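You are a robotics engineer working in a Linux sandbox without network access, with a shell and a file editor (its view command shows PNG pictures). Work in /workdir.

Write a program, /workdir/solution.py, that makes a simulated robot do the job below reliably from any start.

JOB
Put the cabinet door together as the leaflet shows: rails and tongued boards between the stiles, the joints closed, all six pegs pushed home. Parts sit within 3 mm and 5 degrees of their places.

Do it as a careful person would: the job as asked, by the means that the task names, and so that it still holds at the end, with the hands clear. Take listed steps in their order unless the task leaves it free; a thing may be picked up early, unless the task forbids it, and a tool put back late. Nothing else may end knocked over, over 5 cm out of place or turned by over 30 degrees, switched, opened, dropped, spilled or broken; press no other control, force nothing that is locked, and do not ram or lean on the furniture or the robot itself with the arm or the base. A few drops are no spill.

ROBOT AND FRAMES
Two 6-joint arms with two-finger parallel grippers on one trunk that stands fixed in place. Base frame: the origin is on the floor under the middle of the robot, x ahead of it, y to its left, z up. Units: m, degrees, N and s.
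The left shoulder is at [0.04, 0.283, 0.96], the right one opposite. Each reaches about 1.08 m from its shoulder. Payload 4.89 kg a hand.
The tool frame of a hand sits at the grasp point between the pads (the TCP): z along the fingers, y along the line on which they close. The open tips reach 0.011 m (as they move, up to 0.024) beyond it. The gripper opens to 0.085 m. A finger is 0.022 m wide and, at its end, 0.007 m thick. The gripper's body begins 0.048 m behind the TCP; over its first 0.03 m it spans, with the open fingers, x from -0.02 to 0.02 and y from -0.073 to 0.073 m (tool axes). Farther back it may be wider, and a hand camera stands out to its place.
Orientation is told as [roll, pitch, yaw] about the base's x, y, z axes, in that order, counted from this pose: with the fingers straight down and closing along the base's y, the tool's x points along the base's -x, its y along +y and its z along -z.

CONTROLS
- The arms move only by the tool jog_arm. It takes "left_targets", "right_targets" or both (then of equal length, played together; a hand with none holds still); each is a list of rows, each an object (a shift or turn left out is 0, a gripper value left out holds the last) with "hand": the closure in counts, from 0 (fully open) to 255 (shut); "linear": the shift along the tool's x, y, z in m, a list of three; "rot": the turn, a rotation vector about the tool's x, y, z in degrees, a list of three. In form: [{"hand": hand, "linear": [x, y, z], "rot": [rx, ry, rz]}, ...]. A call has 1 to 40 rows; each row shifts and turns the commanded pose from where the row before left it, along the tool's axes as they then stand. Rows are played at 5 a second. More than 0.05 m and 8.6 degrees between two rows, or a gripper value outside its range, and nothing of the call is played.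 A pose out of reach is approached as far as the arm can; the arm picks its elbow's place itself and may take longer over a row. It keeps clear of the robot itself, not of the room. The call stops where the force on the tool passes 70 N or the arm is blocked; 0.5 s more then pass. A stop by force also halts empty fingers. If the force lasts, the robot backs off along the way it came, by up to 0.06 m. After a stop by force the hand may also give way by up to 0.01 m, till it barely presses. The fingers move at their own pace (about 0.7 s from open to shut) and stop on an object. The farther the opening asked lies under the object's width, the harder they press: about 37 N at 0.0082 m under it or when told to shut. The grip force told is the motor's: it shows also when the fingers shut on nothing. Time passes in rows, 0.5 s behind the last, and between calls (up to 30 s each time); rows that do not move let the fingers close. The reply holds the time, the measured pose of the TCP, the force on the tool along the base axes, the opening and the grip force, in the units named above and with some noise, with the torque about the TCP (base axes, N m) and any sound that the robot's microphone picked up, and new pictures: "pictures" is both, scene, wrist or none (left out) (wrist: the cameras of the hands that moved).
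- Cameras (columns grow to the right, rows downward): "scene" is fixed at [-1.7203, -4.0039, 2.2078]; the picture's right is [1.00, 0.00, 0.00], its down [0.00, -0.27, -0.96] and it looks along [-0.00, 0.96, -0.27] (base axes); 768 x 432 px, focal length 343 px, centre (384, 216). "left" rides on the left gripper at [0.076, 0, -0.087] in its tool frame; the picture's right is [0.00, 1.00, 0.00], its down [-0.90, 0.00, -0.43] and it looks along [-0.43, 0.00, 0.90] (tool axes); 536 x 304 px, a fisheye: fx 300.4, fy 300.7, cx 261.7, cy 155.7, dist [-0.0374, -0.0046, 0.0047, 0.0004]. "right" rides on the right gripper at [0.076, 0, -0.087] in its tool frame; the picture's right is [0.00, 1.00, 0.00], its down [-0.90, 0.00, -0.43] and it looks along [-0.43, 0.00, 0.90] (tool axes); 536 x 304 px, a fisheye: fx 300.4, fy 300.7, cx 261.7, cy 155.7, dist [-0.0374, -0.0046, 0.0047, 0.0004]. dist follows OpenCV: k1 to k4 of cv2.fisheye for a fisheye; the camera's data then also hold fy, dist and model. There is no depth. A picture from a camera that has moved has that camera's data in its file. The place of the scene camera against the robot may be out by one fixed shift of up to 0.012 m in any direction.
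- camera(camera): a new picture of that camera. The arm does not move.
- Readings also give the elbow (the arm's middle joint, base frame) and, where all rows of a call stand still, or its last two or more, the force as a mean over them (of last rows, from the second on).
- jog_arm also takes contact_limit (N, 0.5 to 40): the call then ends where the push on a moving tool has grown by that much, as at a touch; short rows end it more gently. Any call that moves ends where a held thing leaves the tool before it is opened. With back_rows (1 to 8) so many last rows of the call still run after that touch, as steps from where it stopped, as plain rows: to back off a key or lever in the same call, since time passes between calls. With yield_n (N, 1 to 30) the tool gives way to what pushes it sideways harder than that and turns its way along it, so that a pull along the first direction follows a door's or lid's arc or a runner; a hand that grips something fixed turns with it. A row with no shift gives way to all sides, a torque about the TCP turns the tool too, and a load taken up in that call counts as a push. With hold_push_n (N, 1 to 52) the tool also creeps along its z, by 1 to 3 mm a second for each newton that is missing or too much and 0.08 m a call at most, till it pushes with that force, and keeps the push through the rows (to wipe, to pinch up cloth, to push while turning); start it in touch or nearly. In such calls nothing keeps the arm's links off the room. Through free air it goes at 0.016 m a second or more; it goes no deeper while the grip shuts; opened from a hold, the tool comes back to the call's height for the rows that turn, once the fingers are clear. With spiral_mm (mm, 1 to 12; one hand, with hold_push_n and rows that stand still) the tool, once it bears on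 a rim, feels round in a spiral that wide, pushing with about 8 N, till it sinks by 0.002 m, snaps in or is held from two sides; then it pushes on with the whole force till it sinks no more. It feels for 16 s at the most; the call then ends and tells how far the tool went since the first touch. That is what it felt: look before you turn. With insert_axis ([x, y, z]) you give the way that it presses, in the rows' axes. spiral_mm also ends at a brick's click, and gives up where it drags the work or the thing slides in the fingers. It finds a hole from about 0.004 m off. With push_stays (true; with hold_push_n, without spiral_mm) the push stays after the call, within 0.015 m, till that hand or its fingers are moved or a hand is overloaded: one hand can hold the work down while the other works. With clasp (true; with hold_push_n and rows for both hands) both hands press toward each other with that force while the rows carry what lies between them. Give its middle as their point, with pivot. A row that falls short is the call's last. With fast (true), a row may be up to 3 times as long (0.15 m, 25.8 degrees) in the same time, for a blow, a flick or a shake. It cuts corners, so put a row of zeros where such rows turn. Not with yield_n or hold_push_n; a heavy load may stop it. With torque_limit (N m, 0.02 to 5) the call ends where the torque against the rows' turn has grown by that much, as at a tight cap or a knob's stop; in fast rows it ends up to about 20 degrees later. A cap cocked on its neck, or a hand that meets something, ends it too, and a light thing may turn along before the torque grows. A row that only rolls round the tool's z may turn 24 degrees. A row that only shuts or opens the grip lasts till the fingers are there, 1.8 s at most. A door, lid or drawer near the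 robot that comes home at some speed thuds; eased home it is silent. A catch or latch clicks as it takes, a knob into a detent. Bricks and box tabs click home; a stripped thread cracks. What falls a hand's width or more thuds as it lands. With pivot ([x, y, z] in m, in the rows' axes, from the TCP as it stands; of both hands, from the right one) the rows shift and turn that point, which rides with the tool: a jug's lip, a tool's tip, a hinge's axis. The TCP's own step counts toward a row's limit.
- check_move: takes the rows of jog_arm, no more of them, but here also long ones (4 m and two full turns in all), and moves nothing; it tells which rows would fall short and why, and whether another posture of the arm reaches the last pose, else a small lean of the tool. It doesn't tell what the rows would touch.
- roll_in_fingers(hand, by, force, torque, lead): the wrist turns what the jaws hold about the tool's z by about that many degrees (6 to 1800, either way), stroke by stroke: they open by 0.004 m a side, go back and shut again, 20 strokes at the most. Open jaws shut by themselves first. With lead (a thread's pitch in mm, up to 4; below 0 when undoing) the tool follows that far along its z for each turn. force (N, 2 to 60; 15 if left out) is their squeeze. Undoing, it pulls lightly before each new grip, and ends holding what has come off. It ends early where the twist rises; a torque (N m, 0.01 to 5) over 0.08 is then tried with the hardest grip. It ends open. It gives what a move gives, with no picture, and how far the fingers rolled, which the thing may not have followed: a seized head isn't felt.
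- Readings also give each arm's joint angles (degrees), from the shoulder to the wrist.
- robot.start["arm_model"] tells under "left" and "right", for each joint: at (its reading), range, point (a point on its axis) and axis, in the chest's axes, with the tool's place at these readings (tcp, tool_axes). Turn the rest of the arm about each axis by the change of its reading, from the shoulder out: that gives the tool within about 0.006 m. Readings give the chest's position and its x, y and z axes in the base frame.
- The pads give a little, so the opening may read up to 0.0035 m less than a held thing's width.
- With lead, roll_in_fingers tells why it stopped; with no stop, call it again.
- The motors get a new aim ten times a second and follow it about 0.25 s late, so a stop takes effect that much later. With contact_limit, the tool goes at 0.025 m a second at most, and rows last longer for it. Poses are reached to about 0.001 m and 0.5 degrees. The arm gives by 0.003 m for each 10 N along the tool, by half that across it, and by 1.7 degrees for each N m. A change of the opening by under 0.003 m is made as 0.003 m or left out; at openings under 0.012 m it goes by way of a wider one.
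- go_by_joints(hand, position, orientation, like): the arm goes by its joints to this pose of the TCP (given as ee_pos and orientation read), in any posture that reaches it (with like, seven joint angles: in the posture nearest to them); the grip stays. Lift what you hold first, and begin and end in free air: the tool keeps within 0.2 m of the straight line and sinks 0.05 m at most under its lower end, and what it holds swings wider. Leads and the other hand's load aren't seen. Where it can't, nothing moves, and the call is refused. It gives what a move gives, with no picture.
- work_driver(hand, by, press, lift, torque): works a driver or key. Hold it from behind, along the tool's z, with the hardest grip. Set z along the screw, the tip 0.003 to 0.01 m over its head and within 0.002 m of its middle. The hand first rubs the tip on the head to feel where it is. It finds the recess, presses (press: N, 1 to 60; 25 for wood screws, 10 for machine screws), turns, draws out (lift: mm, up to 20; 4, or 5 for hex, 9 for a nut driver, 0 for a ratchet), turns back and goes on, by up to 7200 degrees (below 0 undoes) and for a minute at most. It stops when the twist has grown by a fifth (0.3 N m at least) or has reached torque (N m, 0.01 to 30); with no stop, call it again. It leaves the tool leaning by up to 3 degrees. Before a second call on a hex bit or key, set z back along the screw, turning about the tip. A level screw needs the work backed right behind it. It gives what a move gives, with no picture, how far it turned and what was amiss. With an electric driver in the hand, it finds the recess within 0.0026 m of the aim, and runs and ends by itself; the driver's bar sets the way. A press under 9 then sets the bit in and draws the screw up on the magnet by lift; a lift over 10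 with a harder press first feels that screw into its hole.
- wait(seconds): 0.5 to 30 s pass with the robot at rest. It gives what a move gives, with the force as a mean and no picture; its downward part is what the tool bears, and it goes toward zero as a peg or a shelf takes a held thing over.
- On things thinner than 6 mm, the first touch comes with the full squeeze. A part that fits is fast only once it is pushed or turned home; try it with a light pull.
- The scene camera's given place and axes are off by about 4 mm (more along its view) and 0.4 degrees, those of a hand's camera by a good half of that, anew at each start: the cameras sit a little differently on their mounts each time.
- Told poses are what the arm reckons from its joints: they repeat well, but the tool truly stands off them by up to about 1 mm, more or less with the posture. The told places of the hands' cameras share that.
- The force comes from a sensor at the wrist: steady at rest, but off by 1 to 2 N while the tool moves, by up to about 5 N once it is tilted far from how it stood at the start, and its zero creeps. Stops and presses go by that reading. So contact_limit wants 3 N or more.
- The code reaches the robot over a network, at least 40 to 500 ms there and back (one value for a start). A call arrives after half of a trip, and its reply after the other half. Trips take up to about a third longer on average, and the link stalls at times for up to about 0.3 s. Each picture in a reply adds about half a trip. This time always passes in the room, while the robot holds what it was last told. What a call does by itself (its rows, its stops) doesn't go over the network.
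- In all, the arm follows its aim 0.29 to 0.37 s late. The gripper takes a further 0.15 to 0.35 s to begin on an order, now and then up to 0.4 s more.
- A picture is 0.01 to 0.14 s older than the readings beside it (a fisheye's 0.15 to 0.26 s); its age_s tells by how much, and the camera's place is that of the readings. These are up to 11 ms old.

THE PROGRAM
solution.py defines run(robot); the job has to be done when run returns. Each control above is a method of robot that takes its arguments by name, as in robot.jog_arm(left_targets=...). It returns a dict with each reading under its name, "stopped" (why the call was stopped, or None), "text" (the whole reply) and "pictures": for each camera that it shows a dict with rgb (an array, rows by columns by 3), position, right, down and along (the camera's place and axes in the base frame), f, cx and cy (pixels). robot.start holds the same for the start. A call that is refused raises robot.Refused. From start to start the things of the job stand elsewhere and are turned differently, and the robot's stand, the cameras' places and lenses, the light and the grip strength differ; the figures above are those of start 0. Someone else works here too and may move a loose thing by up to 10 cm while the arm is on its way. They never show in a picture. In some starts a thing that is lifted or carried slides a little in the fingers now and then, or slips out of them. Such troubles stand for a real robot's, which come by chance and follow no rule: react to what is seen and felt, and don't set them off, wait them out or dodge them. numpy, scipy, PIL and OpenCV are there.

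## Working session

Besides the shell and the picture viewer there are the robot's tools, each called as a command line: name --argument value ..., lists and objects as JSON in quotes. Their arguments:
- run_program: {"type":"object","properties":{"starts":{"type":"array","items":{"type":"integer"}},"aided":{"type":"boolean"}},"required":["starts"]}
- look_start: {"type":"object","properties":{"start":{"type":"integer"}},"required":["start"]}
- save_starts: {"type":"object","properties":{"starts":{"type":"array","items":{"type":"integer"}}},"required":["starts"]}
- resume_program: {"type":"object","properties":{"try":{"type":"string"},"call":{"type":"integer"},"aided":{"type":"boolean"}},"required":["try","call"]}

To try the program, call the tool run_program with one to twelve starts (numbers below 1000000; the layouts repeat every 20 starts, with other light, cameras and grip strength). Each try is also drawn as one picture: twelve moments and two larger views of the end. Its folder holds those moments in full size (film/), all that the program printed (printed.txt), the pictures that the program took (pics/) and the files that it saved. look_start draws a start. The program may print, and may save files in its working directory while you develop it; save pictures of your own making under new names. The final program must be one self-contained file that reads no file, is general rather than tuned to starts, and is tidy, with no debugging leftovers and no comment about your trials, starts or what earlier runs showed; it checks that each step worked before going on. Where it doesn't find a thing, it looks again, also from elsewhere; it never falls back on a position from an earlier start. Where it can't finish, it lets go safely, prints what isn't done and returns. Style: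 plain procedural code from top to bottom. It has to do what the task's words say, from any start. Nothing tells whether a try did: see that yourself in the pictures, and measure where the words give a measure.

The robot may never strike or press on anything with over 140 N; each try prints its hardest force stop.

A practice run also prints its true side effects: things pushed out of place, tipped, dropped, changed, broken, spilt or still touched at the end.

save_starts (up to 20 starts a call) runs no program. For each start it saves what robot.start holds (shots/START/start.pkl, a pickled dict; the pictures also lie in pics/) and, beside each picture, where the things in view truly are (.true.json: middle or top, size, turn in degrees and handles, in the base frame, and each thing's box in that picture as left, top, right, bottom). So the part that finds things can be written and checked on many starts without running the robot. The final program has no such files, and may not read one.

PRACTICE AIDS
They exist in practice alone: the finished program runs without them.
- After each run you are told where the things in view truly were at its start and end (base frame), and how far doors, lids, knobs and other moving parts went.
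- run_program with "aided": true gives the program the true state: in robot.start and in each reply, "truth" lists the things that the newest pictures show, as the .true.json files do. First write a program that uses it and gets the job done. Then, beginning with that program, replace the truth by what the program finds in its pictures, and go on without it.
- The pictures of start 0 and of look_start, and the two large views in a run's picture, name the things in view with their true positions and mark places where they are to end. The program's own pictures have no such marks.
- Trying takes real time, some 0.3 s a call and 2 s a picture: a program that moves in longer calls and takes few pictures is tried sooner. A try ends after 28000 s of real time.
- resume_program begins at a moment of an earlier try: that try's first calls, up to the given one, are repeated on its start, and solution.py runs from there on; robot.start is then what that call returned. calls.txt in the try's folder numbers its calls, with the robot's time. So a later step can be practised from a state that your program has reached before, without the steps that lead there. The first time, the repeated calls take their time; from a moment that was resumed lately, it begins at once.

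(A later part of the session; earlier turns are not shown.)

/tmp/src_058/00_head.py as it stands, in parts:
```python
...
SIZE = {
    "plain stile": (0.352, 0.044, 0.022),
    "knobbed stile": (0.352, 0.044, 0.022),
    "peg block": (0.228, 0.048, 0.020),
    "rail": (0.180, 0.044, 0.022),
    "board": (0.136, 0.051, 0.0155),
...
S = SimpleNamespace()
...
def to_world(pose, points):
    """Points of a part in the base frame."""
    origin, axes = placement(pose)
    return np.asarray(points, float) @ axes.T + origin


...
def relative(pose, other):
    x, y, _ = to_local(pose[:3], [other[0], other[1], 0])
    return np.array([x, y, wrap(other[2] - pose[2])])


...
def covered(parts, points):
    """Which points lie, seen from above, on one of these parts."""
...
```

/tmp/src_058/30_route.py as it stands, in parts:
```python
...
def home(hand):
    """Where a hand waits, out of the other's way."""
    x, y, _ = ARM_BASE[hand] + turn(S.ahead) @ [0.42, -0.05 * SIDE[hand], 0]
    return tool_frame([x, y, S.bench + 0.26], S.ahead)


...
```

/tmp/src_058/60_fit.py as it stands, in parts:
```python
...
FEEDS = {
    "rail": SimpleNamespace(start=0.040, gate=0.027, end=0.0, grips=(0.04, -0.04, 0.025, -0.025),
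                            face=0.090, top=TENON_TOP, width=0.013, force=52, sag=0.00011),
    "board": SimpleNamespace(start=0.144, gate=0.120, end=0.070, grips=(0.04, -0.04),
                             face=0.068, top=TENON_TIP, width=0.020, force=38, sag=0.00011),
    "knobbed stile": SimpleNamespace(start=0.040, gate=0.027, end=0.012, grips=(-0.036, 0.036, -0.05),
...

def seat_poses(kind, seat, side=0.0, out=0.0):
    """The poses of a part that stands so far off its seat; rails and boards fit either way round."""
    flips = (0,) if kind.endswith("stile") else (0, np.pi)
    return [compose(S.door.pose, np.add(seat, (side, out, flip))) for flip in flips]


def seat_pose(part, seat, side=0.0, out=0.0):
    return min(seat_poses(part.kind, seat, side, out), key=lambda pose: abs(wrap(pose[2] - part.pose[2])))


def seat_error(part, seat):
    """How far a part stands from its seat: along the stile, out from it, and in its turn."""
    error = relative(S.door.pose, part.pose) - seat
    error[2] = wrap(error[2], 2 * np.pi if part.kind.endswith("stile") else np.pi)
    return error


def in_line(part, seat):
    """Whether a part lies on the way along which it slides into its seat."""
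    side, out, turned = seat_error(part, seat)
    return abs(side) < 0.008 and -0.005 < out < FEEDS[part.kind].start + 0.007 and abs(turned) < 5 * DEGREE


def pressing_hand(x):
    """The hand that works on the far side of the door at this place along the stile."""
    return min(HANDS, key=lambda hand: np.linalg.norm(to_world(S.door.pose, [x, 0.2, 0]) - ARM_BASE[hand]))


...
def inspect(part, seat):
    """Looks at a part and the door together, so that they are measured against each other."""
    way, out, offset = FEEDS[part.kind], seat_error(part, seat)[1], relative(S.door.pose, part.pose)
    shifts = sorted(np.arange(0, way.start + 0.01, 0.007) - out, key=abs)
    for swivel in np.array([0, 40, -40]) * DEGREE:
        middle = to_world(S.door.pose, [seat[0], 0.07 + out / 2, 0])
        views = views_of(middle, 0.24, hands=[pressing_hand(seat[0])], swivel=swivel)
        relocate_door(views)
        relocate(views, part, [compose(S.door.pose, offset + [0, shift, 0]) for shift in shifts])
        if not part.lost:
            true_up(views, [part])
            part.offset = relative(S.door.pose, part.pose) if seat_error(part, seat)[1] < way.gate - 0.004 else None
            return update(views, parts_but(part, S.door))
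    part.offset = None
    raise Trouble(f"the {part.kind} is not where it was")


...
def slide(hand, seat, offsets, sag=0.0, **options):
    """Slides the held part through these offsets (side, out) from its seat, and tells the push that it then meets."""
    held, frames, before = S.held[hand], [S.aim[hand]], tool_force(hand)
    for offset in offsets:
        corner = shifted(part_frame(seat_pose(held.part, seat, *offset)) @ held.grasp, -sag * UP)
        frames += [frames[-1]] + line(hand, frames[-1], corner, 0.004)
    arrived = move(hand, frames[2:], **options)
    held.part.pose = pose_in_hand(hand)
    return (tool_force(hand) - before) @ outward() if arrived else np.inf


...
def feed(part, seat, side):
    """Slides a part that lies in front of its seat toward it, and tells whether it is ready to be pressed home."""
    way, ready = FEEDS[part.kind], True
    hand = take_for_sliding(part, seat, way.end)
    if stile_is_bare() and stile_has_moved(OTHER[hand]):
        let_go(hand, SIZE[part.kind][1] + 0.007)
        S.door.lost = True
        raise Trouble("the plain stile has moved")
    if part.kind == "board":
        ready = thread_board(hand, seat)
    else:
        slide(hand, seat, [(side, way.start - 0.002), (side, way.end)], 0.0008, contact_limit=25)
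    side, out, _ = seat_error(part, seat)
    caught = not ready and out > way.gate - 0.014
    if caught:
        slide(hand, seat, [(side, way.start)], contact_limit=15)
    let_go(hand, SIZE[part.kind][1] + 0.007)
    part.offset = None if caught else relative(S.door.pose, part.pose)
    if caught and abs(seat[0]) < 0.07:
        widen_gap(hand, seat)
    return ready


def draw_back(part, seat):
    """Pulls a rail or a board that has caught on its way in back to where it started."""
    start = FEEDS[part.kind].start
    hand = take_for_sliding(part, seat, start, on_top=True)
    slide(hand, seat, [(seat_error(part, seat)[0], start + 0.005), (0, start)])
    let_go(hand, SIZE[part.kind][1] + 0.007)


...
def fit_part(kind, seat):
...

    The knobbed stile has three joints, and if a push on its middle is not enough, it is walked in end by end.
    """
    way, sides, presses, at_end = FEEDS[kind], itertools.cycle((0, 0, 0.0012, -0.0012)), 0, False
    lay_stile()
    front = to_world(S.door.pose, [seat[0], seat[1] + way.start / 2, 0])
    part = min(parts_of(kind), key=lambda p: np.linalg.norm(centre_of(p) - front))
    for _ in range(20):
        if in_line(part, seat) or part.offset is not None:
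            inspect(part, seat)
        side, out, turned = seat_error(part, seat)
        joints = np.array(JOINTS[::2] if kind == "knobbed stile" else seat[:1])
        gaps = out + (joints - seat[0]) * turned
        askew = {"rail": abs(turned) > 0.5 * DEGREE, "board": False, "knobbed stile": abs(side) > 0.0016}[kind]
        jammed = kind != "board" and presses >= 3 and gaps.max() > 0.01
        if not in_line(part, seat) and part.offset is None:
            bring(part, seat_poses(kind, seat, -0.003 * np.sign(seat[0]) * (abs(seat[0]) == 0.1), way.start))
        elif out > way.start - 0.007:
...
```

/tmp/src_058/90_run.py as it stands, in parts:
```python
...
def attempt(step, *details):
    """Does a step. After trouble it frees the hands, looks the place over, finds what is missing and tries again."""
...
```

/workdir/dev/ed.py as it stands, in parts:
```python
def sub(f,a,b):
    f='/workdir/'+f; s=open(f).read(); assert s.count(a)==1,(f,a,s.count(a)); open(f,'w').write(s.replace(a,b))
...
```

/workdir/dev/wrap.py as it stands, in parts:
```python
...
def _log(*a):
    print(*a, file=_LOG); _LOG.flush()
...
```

```bash
cd /workdir && cat > /tmp/p.py <<'E'
exec(open('/workdir/dev/ed.py').read())
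F='src/60_fit.py'
sub(F,'''def seat_poses(kind, seat, side=0.0, out=0.0):''','''def seat_poses(kind, seat, side=0.0, out=0.0, turned=0.0):''')
sub(F,'''np.add(seat, (side, out, flip))''','''np.add(seat, (side, out, turned + flip))''')
sub(F,'''def seat_pose(part, seat, side=0.0, out=0.0):
    return min(seat_poses(part.kind, seat, side, out), key''','''def seat_pose(part, seat, *offset):
    return min(seat_poses(part.kind, seat, *offset), key''')
sub(F,'''def pressing_hand(x):''','''def sticks_in(part):
    """Whether a part has an end in the door, however askew it stands."""
    ends = np.outer([-1, 1], [SIZE[part.kind][0] / 2 - 0.003, 0, 0])
    return covered([S.door], to_world(part.pose, ends)).any()


def pressing_hand(x):''')
sub(F,'''            part.offset = relative(S.door.pose, part.pose) if seat_error(part, seat)[1] < way.gate - 0.004 else None
''','''            entered = seat_error(part, seat)[1] < way.gate - 0.004 or sticks_in(part)
            part.offset = relative(S.door.pose, part.pose) if entered else None
''')
sub(F,'''"""Slides the held part through these offsets (side, out) from its seat,''','''"""Slides the held part through these offsets (side, out, turn) from its seat,''')
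sub(F,'''    """Slides a part that lies in front of its seat toward it, and tells whether it is ready to be pressed home."""
    way, ready = FEEDS[part.kind], True
''','''    """Slides a part that lies in front of its seat toward it, and tells whether it is ready to be pressed home.

    A rail that stops early may have caught on the rim of its mortise, and has to be looked at first.
    """
    way = FEEDS[part.kind]
''')
sub(F,'''0.0008, contact_limit=25)
    side, out, _ = seat_error(part, seat)
    caught = not ready and out > way.gate - 0.014
''','''0.0008, contact_limit=25)
        ready = part.kind != "rail" or seat_error(part, seat)[1] < 0.012
    side, out, _ = seat_error(part, seat)
    caught = part.kind == "board" and not ready and out > way.gate - 0.014
''')
sub(F,'''    slide(hand, seat, [(seat_error(part, seat)[0], start + 0.005), (0, start)])
''','''    side, _, turned = seat_error(part, seat)
    slide(hand, seat, [(side, start + 0.005, turned), (0, start)])
''')
sub(F,'''        if in_line(part, seat) or part.offset is not None:
''','''        if in_line(part, seat) or part.offset is not None or sticks_in(part):
''')
E
python3 /tmp/p.py && diff /tmp/src_058/60_fit.py src/60_fit.py | grep -c . && grep -n "seat_pose(" src/*.py | cut -c1-150
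cat > dev/e15.py <<'E'
_feed0 = feed
_SEEN = set()
def feed(part, seat, side):
    if part.kind == "rail" and seat not in _SEEN:
        _SEEN.add(seat); side = {-0.148: 0.004, 0.0: -0.004, 0.148: 0.0035}[seat[0]]
    r = _feed0(part, seat, side); _log("     FEED", part.kind, side, r, seat_error(part, seat) * [1000, 1000, 57.3]); return r
_asm0 = assemble
def assemble():
    while S.steps[0][0] == "rail":
        kind, seat = S.steps[0]; attempt(fit_part, kind, seat); S.steps.pop(0)
E
ls runs/067_start225/state_0047*; python3 dev/build.py dev dev/e15.py runs/067_start225/state_0047_fit_part_rail.bin
```

```text
54
src/60_fit.py:71:def seat_pose(part, seat, *offset):
src/60_fit.py:216:        corner = shifted(part_frame(seat_pose(held.part, seat, *offset)) @ held.grasp, -sag * UP)
src/60_fit.py:244:    hand, way, goal = pressing_hand(seat[0]), FEEDS[part.kind], seat_pose(part, seat, 0, out)
src/60_fit.py:329:    part.pose = seat_pose(part, seat)
runs/067_start225/state_0047_fit_part_rail.bin
2273 lines
```

resume_program --try "067_start225" --call 47 --aided true

```text
start 225: the program ran to its end; ended at 988 s after 371 calls; force stops 0; side effects: none; picture: runs/076_start225/film.png
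truly, at the start (base frame, m): plain door stile middle [0.919, -0.062, 0.751], turned -94.0 degrees; knobbed door stile middle [0.782, -0.102, 0.764], turned 99.0 degrees; door rail middle [0.848, 0.163, 0.751], turned -94.0 degrees; door rail middle [0.829, 0.243, 0.751], turned -93.0 degrees; door rail middle [0.975, 0.38, 0.751], turned -83.0 degrees; tongued board middle [0.724, -0.332, 0.749], turned -81.0 degrees; tongued board middle [0.735, -0.457, 0.749], turned -77.0 degrees; tongued board middle [1.018, -0.308, 0.749], turned -107.0 degrees; tongued board middle [0.971, -0.446, 0.749], turned -91.0 degrees; door peg middle [0.666, 0.364, 0.768], turned -85.0 degrees; door peg middle [0.669, 0.326, 0.768], turned -85.0 degrees; door peg middle [0.673, 0.288, 0.768], turned -85.0 degrees; door peg middle [0.676, 0.251, 0.768], turned -85.0 degrees; door peg middle [0.68, 0.213, 0.768], turned -85.0 degrees; door peg middle [0.683, 0.175, 0.768], turned -85.0 degrees; peg block middle [0.674, 0.27, 0.75], turned -85.0 degrees
truly, at the end (base frame, m): plain door stile middle [0.663, -0.079, 0.751], turned 91.0 degrees; knobbed door stile middle [0.9, -0.53, 0.764], turned -180.0 degrees; door rail middle [0.742, 0.07, 0.751], turned -89.0 degrees; door rail middle [0.745, -0.078, 0.751], turned -89.0 degrees; door rail middle [0.748, -0.226, 0.751], turned -89.0 degrees; tongued board middle [0.724, -0.332, 0.749], turned -81.0 degrees; tongued board middle [0.735, -0.457, 0.749], turned -77.0 degrees; tongued board middle [1.018, -0.308, 0.749], turned -107.0 degrees; tongued board middle [0.971, -0.446, 0.749], turned -91.0 degrees; door peg middle [0.666, 0.364, 0.768], turned -85.0 degrees; door peg middle [0.669, 0.326, 0.768], turned -85.0 degrees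; door peg middle [0.673, 0.288, 0.768], turned -85.0 degrees; door peg middle [0.676, 0.251, 0.768], turned -85.0 degrees; door peg middle [0.68, 0.213, 0.768], turned -85.0 degrees; door peg middle [0.683, 0.175, 0.768], turned -85.0 degrees; peg block middle [0.674, 0.27, 0.75], turned -85.0 degrees
The door is together, and all six pegs are home.
calls 418 real 656
```

```bash
cd /workdir && wc -l src/*.py && grep -nE 'FEED|seat_error|TROUBLE|draw_back' runs/076_start225/log.txt | cut -c1-220 | head -80
```

```text
   247 src/00_head.py
   234 src/10_arm.py
   217 src/20_vision.py
   102 src/30_route.py
   214 src/40_find.py
   263 src/50_handle.py
   399 src/60_fit.py
   155 src/70_pegs.py
   160 src/80_stray.py
   103 src/90_run.py
  2094 total
1:     seat_error fit_part rail -0.148 side -79.1 out 115.1 turn -4.21
47:     seat_error fit_part rail -0.148 side 0.8 out 40.6 turn -0.14
69:     FEED rail 0.004 True [ 2.6649 10.4638  0.215 ]
87:     seat_error fit_part rail -0.148 side 5.1 out 21.1 turn -0.29
107:     seat_error fit_part rail -0.148 side 2.1 out 20.7 turn 1.69
127:     seat_error fit_part rail -0.148 side 0.2 out 20.3 turn 2.99
148:     seat_error fit_part rail -0.148 side -2.0 out 19.9 turn 4.42
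152:152 t=378 draw_back>take_for_sliding>take_positions>close_in R 16 {'contact_limit': 7} [0.6486, 0.0465, 0.7953] [0.1, -27.1, -0.9] F [-0.1, -0.8, -0.3] w 0.0 g26  
153:153 t=380 fit_part>draw_back>take_for_sliding>take_positions R 6  [0.6485, 0.0466, 0.7881] [0.1, -27.6, -1.0] F [-4.4, -5.8, 25.0] w 0.0 g24  
163:160 t=394 attempt>fit_part>draw_back>slide L 10  [0.8168, 0.06, 0.7655] [0.2, 0.0, -0.1] F [0.3, 0.2, 1.7] w 0.044 g33 ('oF', [2.2, -2.6, 23.2], 0.7879) 
164:161 t=396 fit_part>draw_back>let_go>set_fingers L 1  [0.8172, 0.0597, 0.7649] [0.2, 0.0, -0.1] F [-0.1, 0.0, -0.6] w 0.0512  ('oF', [2.3, -2.7, 23.4], 0.7879) 
165:162 t=398 attempt>fit_part>draw_back>let_go L 4  [0.8166, 0.06, 0.8405] [0.2, 0.0, -0.1] F [-0.8, -0.1, -0.5] w 0.0512  ('oF', [1.8, -2.9, 23.2], 0.7879) 
174:     seat_error fit_part rail -0.148 side 1.2 out 38.6 turn 0.20
195:     FEED rail 0 True [-0.1193  9.4954  0.132 ]
214:     seat_error fit_part rail -0.148 side 0.4 out -0.1 turn -0.08
216:     seat_error fit_part rail 0.0 side -335.8 out 87.9 turn -2.66
240:     seat_error fit_part rail 0.0 side 0.4 out 39.9 turn -0.03
258:     FEED rail -0.004 False [-3.3638 13.3322  0.0792]
266:     seat_error fit_part rail 0.0 side -2.8 out 20.7 turn -1.18
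285:     seat_error fit_part rail 0.0 side -0.3 out 20.4 turn -2.80
304:     seat_error fit_part rail 0.0 side 0.8 out 20.1 turn -3.53
323:     seat_error fit_part rail 0.0 side 2.6 out 19.8 turn -4.72
327:277 t=671 draw_back>take_for_sliding>take_positions>close_in L 15 {'contact_limit': 7} [0.6541, -0.0879, 0.7954] [-0.1, -26.7, 1.5] F [-0.3, -0.2, -0.5] w 0.0 g27  
328:278 t=673 fit_part>draw_back>take_for_sliding>take_positions L 6  [0.6537, -0.0877, 0.7873] [-0.2, -27.2, 1.6] F [-3.9, 4.8, 23.0] w 0.0 g23  
337:285 t=687 attempt>fit_part>draw_back>slide R 10  [0.8218, -0.0837, 0.7659] [-0.1, -0.3, 1.5] F [0.3, -1.7, 2.3] w 0.044 g32 ('oF', [0.5, 2.4, 20.7], 0.7872) 
338:286 t=689 fit_part>draw_back>let_go>set_fingers R 1  [0.8213, -0.0833, 0.7656] [-0.1, -0.3, 1.5] F [0.3, -0.3, -0.8] w 0.0512  ('oF', [0.2, 2.4, 21.6], 0.7872) 
339:287 t=691 attempt>fit_part>draw_back>let_go R 4  [0.8214, -0.0832, 0.8404] [-0.1, -0.3, 1.5] F [0.1, 0.3, -0.4] w 0.0512  ('oF', [0.3, 2.4, 21.7], 0.7872) 
347:     seat_error fit_part rail 0.0 side 0.1 out 38.0 turn 0.16
365:     FEED rail 0 True [ 0.8337  8.0186 -0.2468]
387:     seat_error fit_part rail 0.0 side 0.2 out -0.3 turn -0.11
389:     seat_error fit_part rail 0.148 side -606.8 out 241.2 turn 5.59
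397:  !! TROUBLE carry>grip>grip>close_in the fingers landed on something
404:     seat_error fit_part rail 0.148 side -568.4 out 280.9 turn 4.32
432:     seat_error fit_part rail 0.148 side 1.3 out 39.7 turn 0.24
452:     FEED rail 0.0035 False [ 4.3562 18.3298  0.05  ]
462:     seat_error fit_part rail 0.148 side 6.1 out 29.9 turn 0.44
466:370 t=881 draw_back>take_for_sliding>take_positions>close_in L 16 {'contact_limit': 7} [0.6589, -0.215, 0.7956] [0.1, -27.1, 1.0] F [-1.1, -0.3, -0.8] w 0.0 g17  
467:371 t=883 fit_part>draw_back>take_for_sliding>take_positions L 6  [0.6589, -0.2152, 0.7872] [0.1, -27.6, 1.0] F [-4.4, 4.9, 20.4] w 0.0 g23  
479:378 t=897 attempt>fit_part>draw_back>slide R 7  [0.8274, -0.2287, 0.7655] [0.1, -0.4, 0.5] F [1.2, -0.4, -0.1] w 0.044 g33 ('oF', [-4.6, 4.1, 20.6], 0.7872) 
480:379 t=898 fit_part>draw_back>let_go>set_fingers R 1  [0.8277, -0.2284, 0.7656] [0.1, -0.4, 0.5] F [0.6, -0.4, -0.7] w 0.0512  ('oF', [-4.4, 4.0, 20.3], 0.7872) 
481:380 t=900 attempt>fit_part>draw_back>let_go R 4  [0.8277, -0.2277, 0.8398] [0.1, -0.4, 0.5] F [0.3, -0.3, -0.5] w 0.0512  ('oF', [-3.9, 4.2, 20.6], 0.7872) 
491:     seat_error fit_part rail 0.148 side -0.0 out 39.8 turn -0.16
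511:     FEED rail 0 True [0.3889 6.3568 0.0538]
534:     seat_error fit_part rail 0.148 side -0.2 out -0.3 turn -0.03
```

```bash
cd /workdir && cat src/60_fit.py && cat dev/e15.py
```

```text
# ---------------------------------------------------------------- joining the parts

# Where the parts belong, in the frame of the plain stile.
SEATS = {
    "rail": [(x, 0.082, np.pi / 2) for x in JOINTS],
    "board": [(x, 0.082, np.pi / 2) for x in (0.100, 0.048, -0.100, -0.048)],
    "knobbed stile": [(0, 0.164, np.pi)],
}
# start: how far out from its seat a part is laid down. gate: how far out it is when it catches on a corner.
# end: how far out the fingers let go of it. grips: where they hold it. face, top: how far from its middle and
# how high the face is that is then pressed. width, force: the opening and the push for that.
# sag: how far the hand bears down for each newton, against riding up.
FEEDS = {
    "rail": SimpleNamespace(start=0.040, gate=0.027, end=0.0, grips=(0.04, -0.04, 0.025, -0.025),
                            face=0.090, top=TENON_TOP, width=0.013, force=52, sag=0.00011),
    "board": SimpleNamespace(start=0.144, gate=0.120, end=0.070, grips=(0.04, -0.04),
                             face=0.068, top=TENON_TIP, width=0.020, force=38, sag=0.00011),
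    "knobbed stile": SimpleNamespace(start=0.040, gate=0.027, end=0.012, grips=(-0.036, 0.036, -0.05),
                                     face=0.022, top=0.022, width=0.016, force=52, sag=0.00019),
}
BACKING_WIDTH, SPREAD_WIDTH = 0.07, 0.034
# How far the backing hand may stand off the line of the push, and lean. Too much of both would fold a finger tip.
STANCES = ((0, 27), (0, 20), (0, 12), (0, 34), (0.015, 12), (0.015, 20), (0.015, 27), (0, 41), (0.028, 12), (0.028, 20), (0.015, 34))
GIVE = 0.0007  # m for each newton, of both arms together


def choose_site():
    """Picks the plain stile's place along the bench's near edge: clear of the peg block and handy for both arms."""
    yard = Part("yard", np.zeros(3), [((-0.199, -0.05, 0), (0.199, 0.23, 0))], None, None)
    outlines = [(part, to_world(part.pose, part.points)) for part in S.parts if not part.kind.endswith("stile")]
    best = np.inf, None
    for side in np.arange(-0.25, 0.25, 0.005):
        yard.pose = compose([*S.hub[:2], S.ahead - np.pi / 2], (side, 0.005, 0))
        cost = max(np.linalg.norm(centre_of(yard) - ARM_BASE[hand]) for hand in HANDS)
        cost += sum(1 if part.kind == "peg block" else 0.02 for part, points in outlines if covered([yard], points).any())
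        best = min(best, (cost, tuple(yard.pose)))
    S.site = np.array(best[1])
    S.hub = to_world(S.site, [0, 0.06, 0])


def stile_is_bare():
    return len(S.door.boxes) == 1 and all(part.offset is None for part in S.parts)


def lay_stile():
    """Brings the plain stile to its place, as long as nothing has entered it."""
    off = relative(S.site, S.door.pose)
    if stile_is_bare() and (np.hypot(*off[:2]) > 0.008 or abs(off[2]) > 2 * DEGREE):
        bring(S.door, [S.site])


def stile_has_moved(hand):
    """Whether the camera of the hand that backs the plain stile shows it off its pose."""
    views, stile = [take_view(hand)], new_part("plain stile", S.door.pose)
    fit(views, [stile], known_parts(S.door))
    share, shown = match(views, stile, known_parts(S.door))
    return shown > 0 and (share < FAIR_MATCH or abs(relative(S.door.pose, stile.pose)[0]) > 0.003)


def outward():
    """The direction from the plain stile toward the knobbed one."""
    return heading(S.door.pose[2] + np.pi / 2)


def seat_poses(kind, seat, side=0.0, out=0.0, turned=0.0):
    """The poses of a part that stands so far off its seat; rails and boards fit either way round."""
    flips = (0,) if kind.endswith("stile") else (0, np.pi)
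    return [compose(S.door.pose, np.add(seat, (side, out, turned + flip))) for flip in flips]


def seat_pose(part, seat, *offset):
    return min(seat_poses(part.kind, seat, *offset), key=lambda pose: abs(wrap(pose[2] - part.pose[2])))


def seat_error(part, seat):
    """How far a part stands from its seat: along the stile, out from it, and in its turn."""
    error = relative(S.door.pose, part.pose) - seat
    error[2] = wrap(error[2], 2 * np.pi if part.kind.endswith("stile") else np.pi)
    return error


def in_line(part, seat):
    """Whether a part lies on the way along which it slides into its seat."""
    side, out, turned = seat_error(part, seat)
    return abs(side) < 0.008 and -0.005 < out < FEEDS[part.kind].start + 0.007 and abs(turned) < 5 * DEGREE


def sticks_in(part):
    """Whether a part has an end in the door, however askew it stands."""
    ends = np.outer([-1, 1], [SIZE[part.kind][0] / 2 - 0.003, 0, 0])
    return covered([S.door], to_world(part.pose, ends)).any()


def pressing_hand(x):
    """The hand that works on the far side of the door at this place along the stile."""
    return min(HANDS, key=lambda hand: np.linalg.norm(to_world(S.door.pose, [x, 0.2, 0]) - ARM_BASE[hand]))


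def most_upright(hand, frames):
    """The first of these poses that the hand reaches with ease, or else the one that it reaches best."""
    return max(frames, key=lambda f: min(slack(hand, f), slack(hand, shifted(f, HOVER * UP)), 0.01))


def finger_pose(x, face, lean, width, top=None):
    """The tool's pose at which its finger tips just touch the back of the plain stile,
    or, from the far side, a face of this height."""
    frame = tool_frame(np.zeros(3), np.pi / 2, lean)
    height = TIP_GAP + FINGER_HALF * np.sin(lean)
    if top is None:
        y = face - FINGER_HALF * np.cos(lean)
    else:
        y = face + FINGER_HALF / np.cos(lean) + (top - height) * np.tan(lean)
    frame[:3, 3] = [x, y, height] - frame[:3, 2] * finger_reach(width)
    return part_frame(S.door.pose) @ frame


def backing_pose(hand, x, offset, spread, busy):
    """Where a hand with its fingers so far spread can stand at x along the plain stile, while the other works at the busy poses.

    The offset counts from the stile's back. If the hand stands well already, it stays.
    """
    busy, heights, options = [*busy, *shifted(busy, HOVER * UP)], height_map(parts_of("peg block")), []
    for shift, lean in STANCES:
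        frame = shifted(finger_pose(np.clip(x - shift * SIDE[hand], -0.132, 0.132), -0.022, lean * DEGREE, spread), offset)
        frames = np.array([frame, shifted(frame, HOVER * UP - 0.008 * outward())])
        room = min(arm_gap(hand, frames, busy), slack(hand, frames).min(), 0.005)
        room -= 0.1 * (clearance(frame, hand_points(spread), heights) < 0)
        stays = bool(S.backing) and np.abs(frame - S.backing.frame).max() < 0.007 and room > 0.002
        options.append((stays, room, frame))
    return max(options, key=lambda option: option[:2])[::2]


def take_positions(hand, busy, width, x, lead=-0.001, on_top=False):
    """Brings one hand over the first of the poses at which it is to work, and the other one to the plain stile.

    That one stands behind the stile and pushes it forward by lead, or else holds it down with its fingers shut.
    """
    backer, offset, retreat, spread = OTHER[hand], lead * outward(), -(0.009 + lead) * outward(), BACKING_WIDTH
    if on_top:
        offset, retreat, spread = 0.036 * outward() + 0.006 * UP, 0.02 * UP, SHUT
    stays, frame = backing_pose(backer, x, offset, spread, busy)
    if not stays:
        stand_back(backer)
    travel(hand, shifted(busy[0], HOVER * UP), width, alone=False)
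    if not S.backing:
        travel(backer, shifted(frame, retreat + HOVER * UP), spread, alone=False)
        close_in(backer, shifted(frame, retreat), spread)
    S.backing = SimpleNamespace(hand=backer, frame=frame, retreat=retreat)
    go(backer, frame, 0.004)


def relocate(views, part, poses):
    """Fits a part from where it should be, then from other poses, and keeps the one that the views bear out best."""
    trials, before = [], part.pose
    for part.pose in poses:
        fit(views, [part], known_parts(part))
        share, shown = match(views, part, known_parts())
        if share > (GOOD_MATCH if trials else FAIR_MATCH):
            trials.append((share + 0.5 * (shown > 0), tuple(part.pose)))
        trials.append((0, tuple(before)))
        if share > 0.75 and shown > 0:
            break
    score, pose = max(trials)
    part.pose, part.lost = np.array(pose), score == 0


def relocate_door(views):
    relocate(views, S.door, [compose(S.door.pose, (x, y, 0)) for x in (0, -0.007, 0.007) for y in (0, -0.007, 0.007)])
    move_along()
    if S.door.lost:
        raise Trouble("the door is not where it was")


def true_up(views, others):
    """Takes the door's pose from the plain stile alone, as the rails may stand a little askew."""
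    stile = new_part("plain stile", S.door.pose)
    fit(views, [stile], [replace(S.door, boxes=S.door.boxes[1:]), *others], reaches=(0.004, 0.003, 0.002, 0.002))
    S.door.pose = stile.pose


def inspect(part, seat):
    """Looks at a part and the door together, so that they are measured against each other."""
    way, out, offset = FEEDS[part.kind], seat_error(part, seat)[1], relative(S.door.pose, part.pose)
    shifts = sorted(np.arange(0, way.start + 0.01, 0.007) - out, key=abs)
    for swivel in np.array([0, 40, -40]) * DEGREE:
        middle = to_world(S.door.pose, [seat[0], 0.07 + out / 2, 0])
        views = views_of(middle, 0.24, hands=[pressing_hand(seat[0])], swivel=swivel)
        relocate_door(views)
        relocate(views, part, [compose(S.door.pose, offset + [0, shift, 0]) for shift in shifts])
        if not part.lost:
            true_up(views, [part])
            entered = seat_error(part, seat)[1] < way.gate - 0.004 or sticks_in(part)
            part.offset = relative(S.door.pose, part.pose) if entered else None
            return update(views, parts_but(part, S.door))
    part.offset = None
    raise Trouble(f"the {part.kind} is not where it was")


def widen_gap(hand, seat):
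    """Spreads the fingers between an outer board and the middle rail, at both ends, so that the inner board finds room."""
    frames = [finger_pose(seat[0] + 0.0005 * np.sign(seat[0]), 0.115, lean * DEGREE, SPREAD_WIDTH, 0.01) for lean in (0, 8, 16, 24)]
    far = most_upright(hand, shifted(frames, 0.004 * UP))
    near = shifted(far, -0.07 * outward())
    travel(hand, shifted(near, HOVER * UP), 0.014)
    close_in(hand, near, 0.014)
    for width, onward in ((SPREAD_WIDTH - 0.002, far), (SPREAD_WIDTH, shifted(far, HOVER * UP))):
        set_fingers(hand, width)
        set_fingers(hand, 0.02)
        go(hand, onward, 0.012)


def slide(hand, seat, offsets, sag=0.0, **options):
    """Slides the held part through these offsets (side, out, turn) from its seat, and tells the push that it then meets."""
    held, frames, before = S.held[hand], [S.aim[hand]], tool_force(hand)
    for offset in offsets:
        corner = shifted(part_frame(seat_pose(held.part, seat, *offset)) @ held.grasp, -sag * UP)
        frames += [frames[-1]] + line(hand, frames[-1], corner, 0.004)
    arrived = move(hand, frames[2:], **options)
    held.part.pose = pose_in_hand(hand)
    return (tool_force(hand) - before) @ outward() if arrived else np.inf


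def thread_board(hand, seat):
    """Leads a board past the corners of its neighbours, and tells whether that worked.

    The outer board of a bay passes with room to spare and is then laid against its rail. The inner one feels for its gap.
    """
    way, outer = FEEDS["board"], np.sign(seat[0]) / 1000
    if abs(seat[0]) > 0.07:
        path = [(-3 * outer, way.start), (-3 * outer, way.gate - 0.006), (1.5 * outer, way.gate - 0.008), (outer, way.end)]
        return slide(hand, seat, path, contact_limit=15) < 10
    for side in outer * np.array([0, 0.9, -0.9, 1.8, -1.8]):
        slide(hand, seat, [(side, way.gate + 0.012)], contact_limit=10)
        if slide(hand, seat, [(side, way.gate - 0.01)]) < 4.5:
            return slide(hand, seat, [(side, way.end)], contact_limit=15) < 10
    return False


def take_for_sliding(part, seat, out, on_top=False, rise=0.0):
    """Grips a part that is to slide until it stands so far out from its seat, with the other hand at the door.

    The gripping hand's close views don't overrule how part and door have been measured against each other.
    """
    hand, way, goal = pressing_hand(seat[0]), FEEDS[part.kind], seat_pose(part, seat, 0, out)
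    grips = tuple(g for g in way.grips if g * heading(goal[2]) @ outward() > -0.01)
    plan = best_grasp(part, part.pose, [goal], height_map(parts_but(part, S.door)), [hand], grips, rise)
    if not plan:
        raise Trouble(f"no grasp to slide the {part.kind}")
    busy = [part_frame(pose) @ plan.grasp for pose in (part.pose, goal)]
    take_positions(hand, busy, OPEN, to_local(S.door.pose, busy[1][:3, 3])[0], on_top=on_top)
    door, before, plan.widths = S.door.pose, part.pose, np.minimum(plan.widths, SIZE[part.kind][1] + 0.015)
    grip(part, plan, alone=False)
    S.door.pose, lengthwise = door, relative(before, part.pose)[0]
    if abs(lengthwise) < 0.004:
        take_hold(hand, part, shifted(S.held[hand].grasp, [lengthwise, 0, 0]))
    return hand


def feed(part, seat, side):
    """Slides a part that lies in front of its seat toward it, and tells whether it is ready to be pressed home.

    A rail that stops early may have caught on the rim of its mortise, and has to be looked at first.
    """
    way = FEEDS[part.kind]
    hand = take_for_sliding(part, seat, way.end)
    if stile_is_bare() and stile_has_moved(OTHER[hand]):
        let_go(hand, SIZE[part.kind][1] + 0.007)
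        S.door.lost = True
        raise Trouble("the plain stile has moved")
    if part.kind == "board":
        ready = thread_board(hand, seat)
    else:
        slide(hand, seat, [(side, way.start - 0.002), (side, way.end)], 0.0008, contact_limit=25)
        ready = part.kind != "rail" or seat_error(part, seat)[1] < 0.012
    side, out, _ = seat_error(part, seat)
    caught = part.kind == "board" and not ready and out > way.gate - 0.014
    if caught:
        slide(hand, seat, [(side, way.start)], contact_limit=15)
    let_go(hand, SIZE[part.kind][1] + 0.007)
    part.offset = None if caught else relative(S.door.pose, part.pose)
    if caught and abs(seat[0]) < 0.07:
        widen_gap(hand, seat)
    return ready


def draw_back(part, seat):
    """Pulls a rail or a board that has caught on its way in back to where it started."""
    start = FEEDS[part.kind].start
    hand = take_for_sliding(part, seat, start, on_top=True)
    side, _, turned = seat_error(part, seat)
    slide(hand, seat, [(side, start + 0.005, turned), (0, start)])
    let_go(hand, SIZE[part.kind][1] + 0.007)


def shift_stile(part, seat, side):
    """Frees the knobbed stile from a tenon's corner by shifting it along its length, as a pull would draw rails out with it."""
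    hand = take_for_sliding(part, seat, seat_error(part, seat)[1], on_top=True, rise=0.012)
    for _ in range(4):
        part.pose = pose_in_hand(hand)
        mouth = to_local(S.door.pose, to_world(part.pose, [0, SIZE[part.kind][1] / 2, 0]))
        go(hand, shifted(S.aim[hand], (side - mouth[0]) * heading(S.door.pose[2])), 0.002)
    let_go(hand, SIZE[part.kind][1] + 0.007)


def press(part, seat, x, out, force):
    """Pushes a part that stands at most so far out toward its seat, against the other hand, until the push has this force.

    The other hand first makes up for what the door has given way so far. A firm push also sets the part square.
    """
    hand, way = pressing_hand(x), FEEDS[part.kind]
    lead = np.clip(0.002 - relative(S.site, compose(S.door.pose, (x, 0, 0)))[1], 0, 0.004)
    face, rest = seat[1] + way.face + lead + 0.007, out if out < 0.04 else 0.005
    far, near = (most_upright(hand, [finger_pose(x, face + gap, lean * DEGREE, way.width, way.top) for lean in (0, 8, 16, 24, 30)])
                 for gap in (out, rest))
    take_positions(hand, [far, near, shifted(near, -(rest + 0.007) * outward())], way.width, x, lead)
    close_in(hand, far, way.width)
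    idle, push, depth, arrived = tool_force(hand), 0, 0, True
    if rest < out:
        go(hand, near, 0.005, contact_limit=10)
    start = S.aim[hand]
    while arrived and push < force - 4 and depth < rest + 0.02 + GIVE * force:
        depth += min(GIVE * (force - push), 0.022)
        sag = way.sag * min(push + 12, force)
        arrived = go(hand, shifted(start, -depth * outward() - sag * UP), 0.0045)
        push = max((tool_force(hand) - idle) @ outward(), 0)
    free = shifted(S.aim[hand], (0.007 + GIVE * push) * outward())
    free[2, 3] = start[2, 3]
    move(hand, line(hand, S.aim[hand], free, 0.006) + [free] + line(hand, free, shifted(free, HOVER * UP), 0.025))
    part.pose = seat_pose(part, seat)
    part.offset = relative(S.door.pose, part.pose)


def square_rails():
    """Presses again on any rail whose free tenon has been pushed aside."""
    for _ in range(5):
        views = views_of(to_world(S.door.pose, [0, 0.075, 0]), 0.24)
        relocate_door(views)
        true_up(views, [])
        rails = [new_part("rail", compose(S.door.pose, seat)) for seat in SEATS["rail"]]
        fit(views, rails, [new_part("plain stile", S.door.pose)], reaches=(0.005, 0.004, 0.003, 0.002))
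        errors = [seat_error(rail, seat) for rail, seat in zip(rails, SEATS["rail"])]
        offsets = [side - TENON_HOLE * turned for side, _, turned in errors]
        worst = np.abs(offsets).argmax()
        if abs(offsets[worst]) < 0.0012:
            return
        press(rails[worst], SEATS["rail"][worst], JOINTS[worst] + offsets[worst], 0.001, 56)


def join(part, seat):
    """From now on the part counts as a piece of the door."""
    door = S.door
    part.pose = compose(door.pose, seat)
    points, normals = to_local(door.pose, to_world(part.pose, part.points)), part.normals @ turn(seat[2]).T
    own, new = exposed(door, [part]), exposed(part, [door])
    door.points = np.concatenate([door.points[own], points[new]])
    door.normals = np.concatenate([door.normals[own], normals[new]])
    for box in part.boxes:
        corners = to_local(door.pose, to_world(part.pose, box_corners(box)))
        door.boxes.append((corners.min(0), corners.max(0)))
    S.parts.remove(part)


def fit_part(kind, seat):
    """Brings the nearest part of a kind into a seat, and sees that it is home and square.

    The knobbed stile has three joints, and if a push on its middle is not enough, it is walked in end by end.
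    """
    way, sides, presses, at_end = FEEDS[kind], itertools.cycle((0, 0, 0.0012, -0.0012)), 0, False
    lay_stile()
    front = to_world(S.door.pose, [seat[0], seat[1] + way.start / 2, 0])
    part = min(parts_of(kind), key=lambda p: np.linalg.norm(centre_of(p) - front))
    for _ in range(20):
        if in_line(part, seat) or part.offset is not None or sticks_in(part):
            inspect(part, seat)
        side, out, turned = seat_error(part, seat)
        joints = np.array(JOINTS[::2] if kind == "knobbed stile" else seat[:1])
        gaps = out + (joints - seat[0]) * turned
        askew = {"rail": abs(turned) > 0.5 * DEGREE, "board": False, "knobbed stile": abs(side) > 0.0016}[kind]
        jammed = kind != "board" and presses >= 3 and gaps.max() > 0.01
        if not in_line(part, seat) and part.offset is None:
            bring(part, seat_poses(kind, seat, -0.003 * np.sign(seat[0]) * (abs(seat[0]) == 0.1), way.start))
        elif out > way.start - 0.007:
            if feed(part, seat, next(sides)):
                press(part, seat, seat[0], 0.003 + (way.end if kind == "board" else way.gate), way.force)
        elif gaps.max() > way.gate - 0.002 or not in_line(part, seat) or jammed:
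            presses = 0
            if kind == "knobbed stile":
                shift_stile(part, seat, next(sides))
                press(part, seat, 0.88 * joints[gaps.argmax()], gaps.max(), 30)
            else:
                draw_back(part, seat)
        elif gaps.max() > 0.0008 or askew:
            presses, at_end = presses + 1, kind == "knobbed stile" and (gaps.max() > 0.003 or not at_end)
            press(part, seat, 0.88 * joints[gaps.argmax()] if at_end else seat[0], max(gaps.max(), 0), min(48 + 2 * presses, 60))
        else:
            return join(part, seat)
    raise Trouble(f"the {kind} does not go home")


_feed0 = feed
_SEEN = set()
def feed(part, seat, side):
    if part.kind == "rail" and seat not in _SEEN:
        _SEEN.add(seat); side = {-0.148: 0.004, 0.0: -0.004, 0.148: 0.0035}[seat[0]]
    r = _feed0(part, seat, side); _log("     FEED", part.kind, side, r, seat_error(part, seat) * [1000, 1000, 57.3]); return r
_asm0 = assemble
def assemble():
    while S.steps[0][0] == "rail":
        kind, seat = S.steps[0]; attempt(fit_part, kind, seat); S.steps.pop(0)
```

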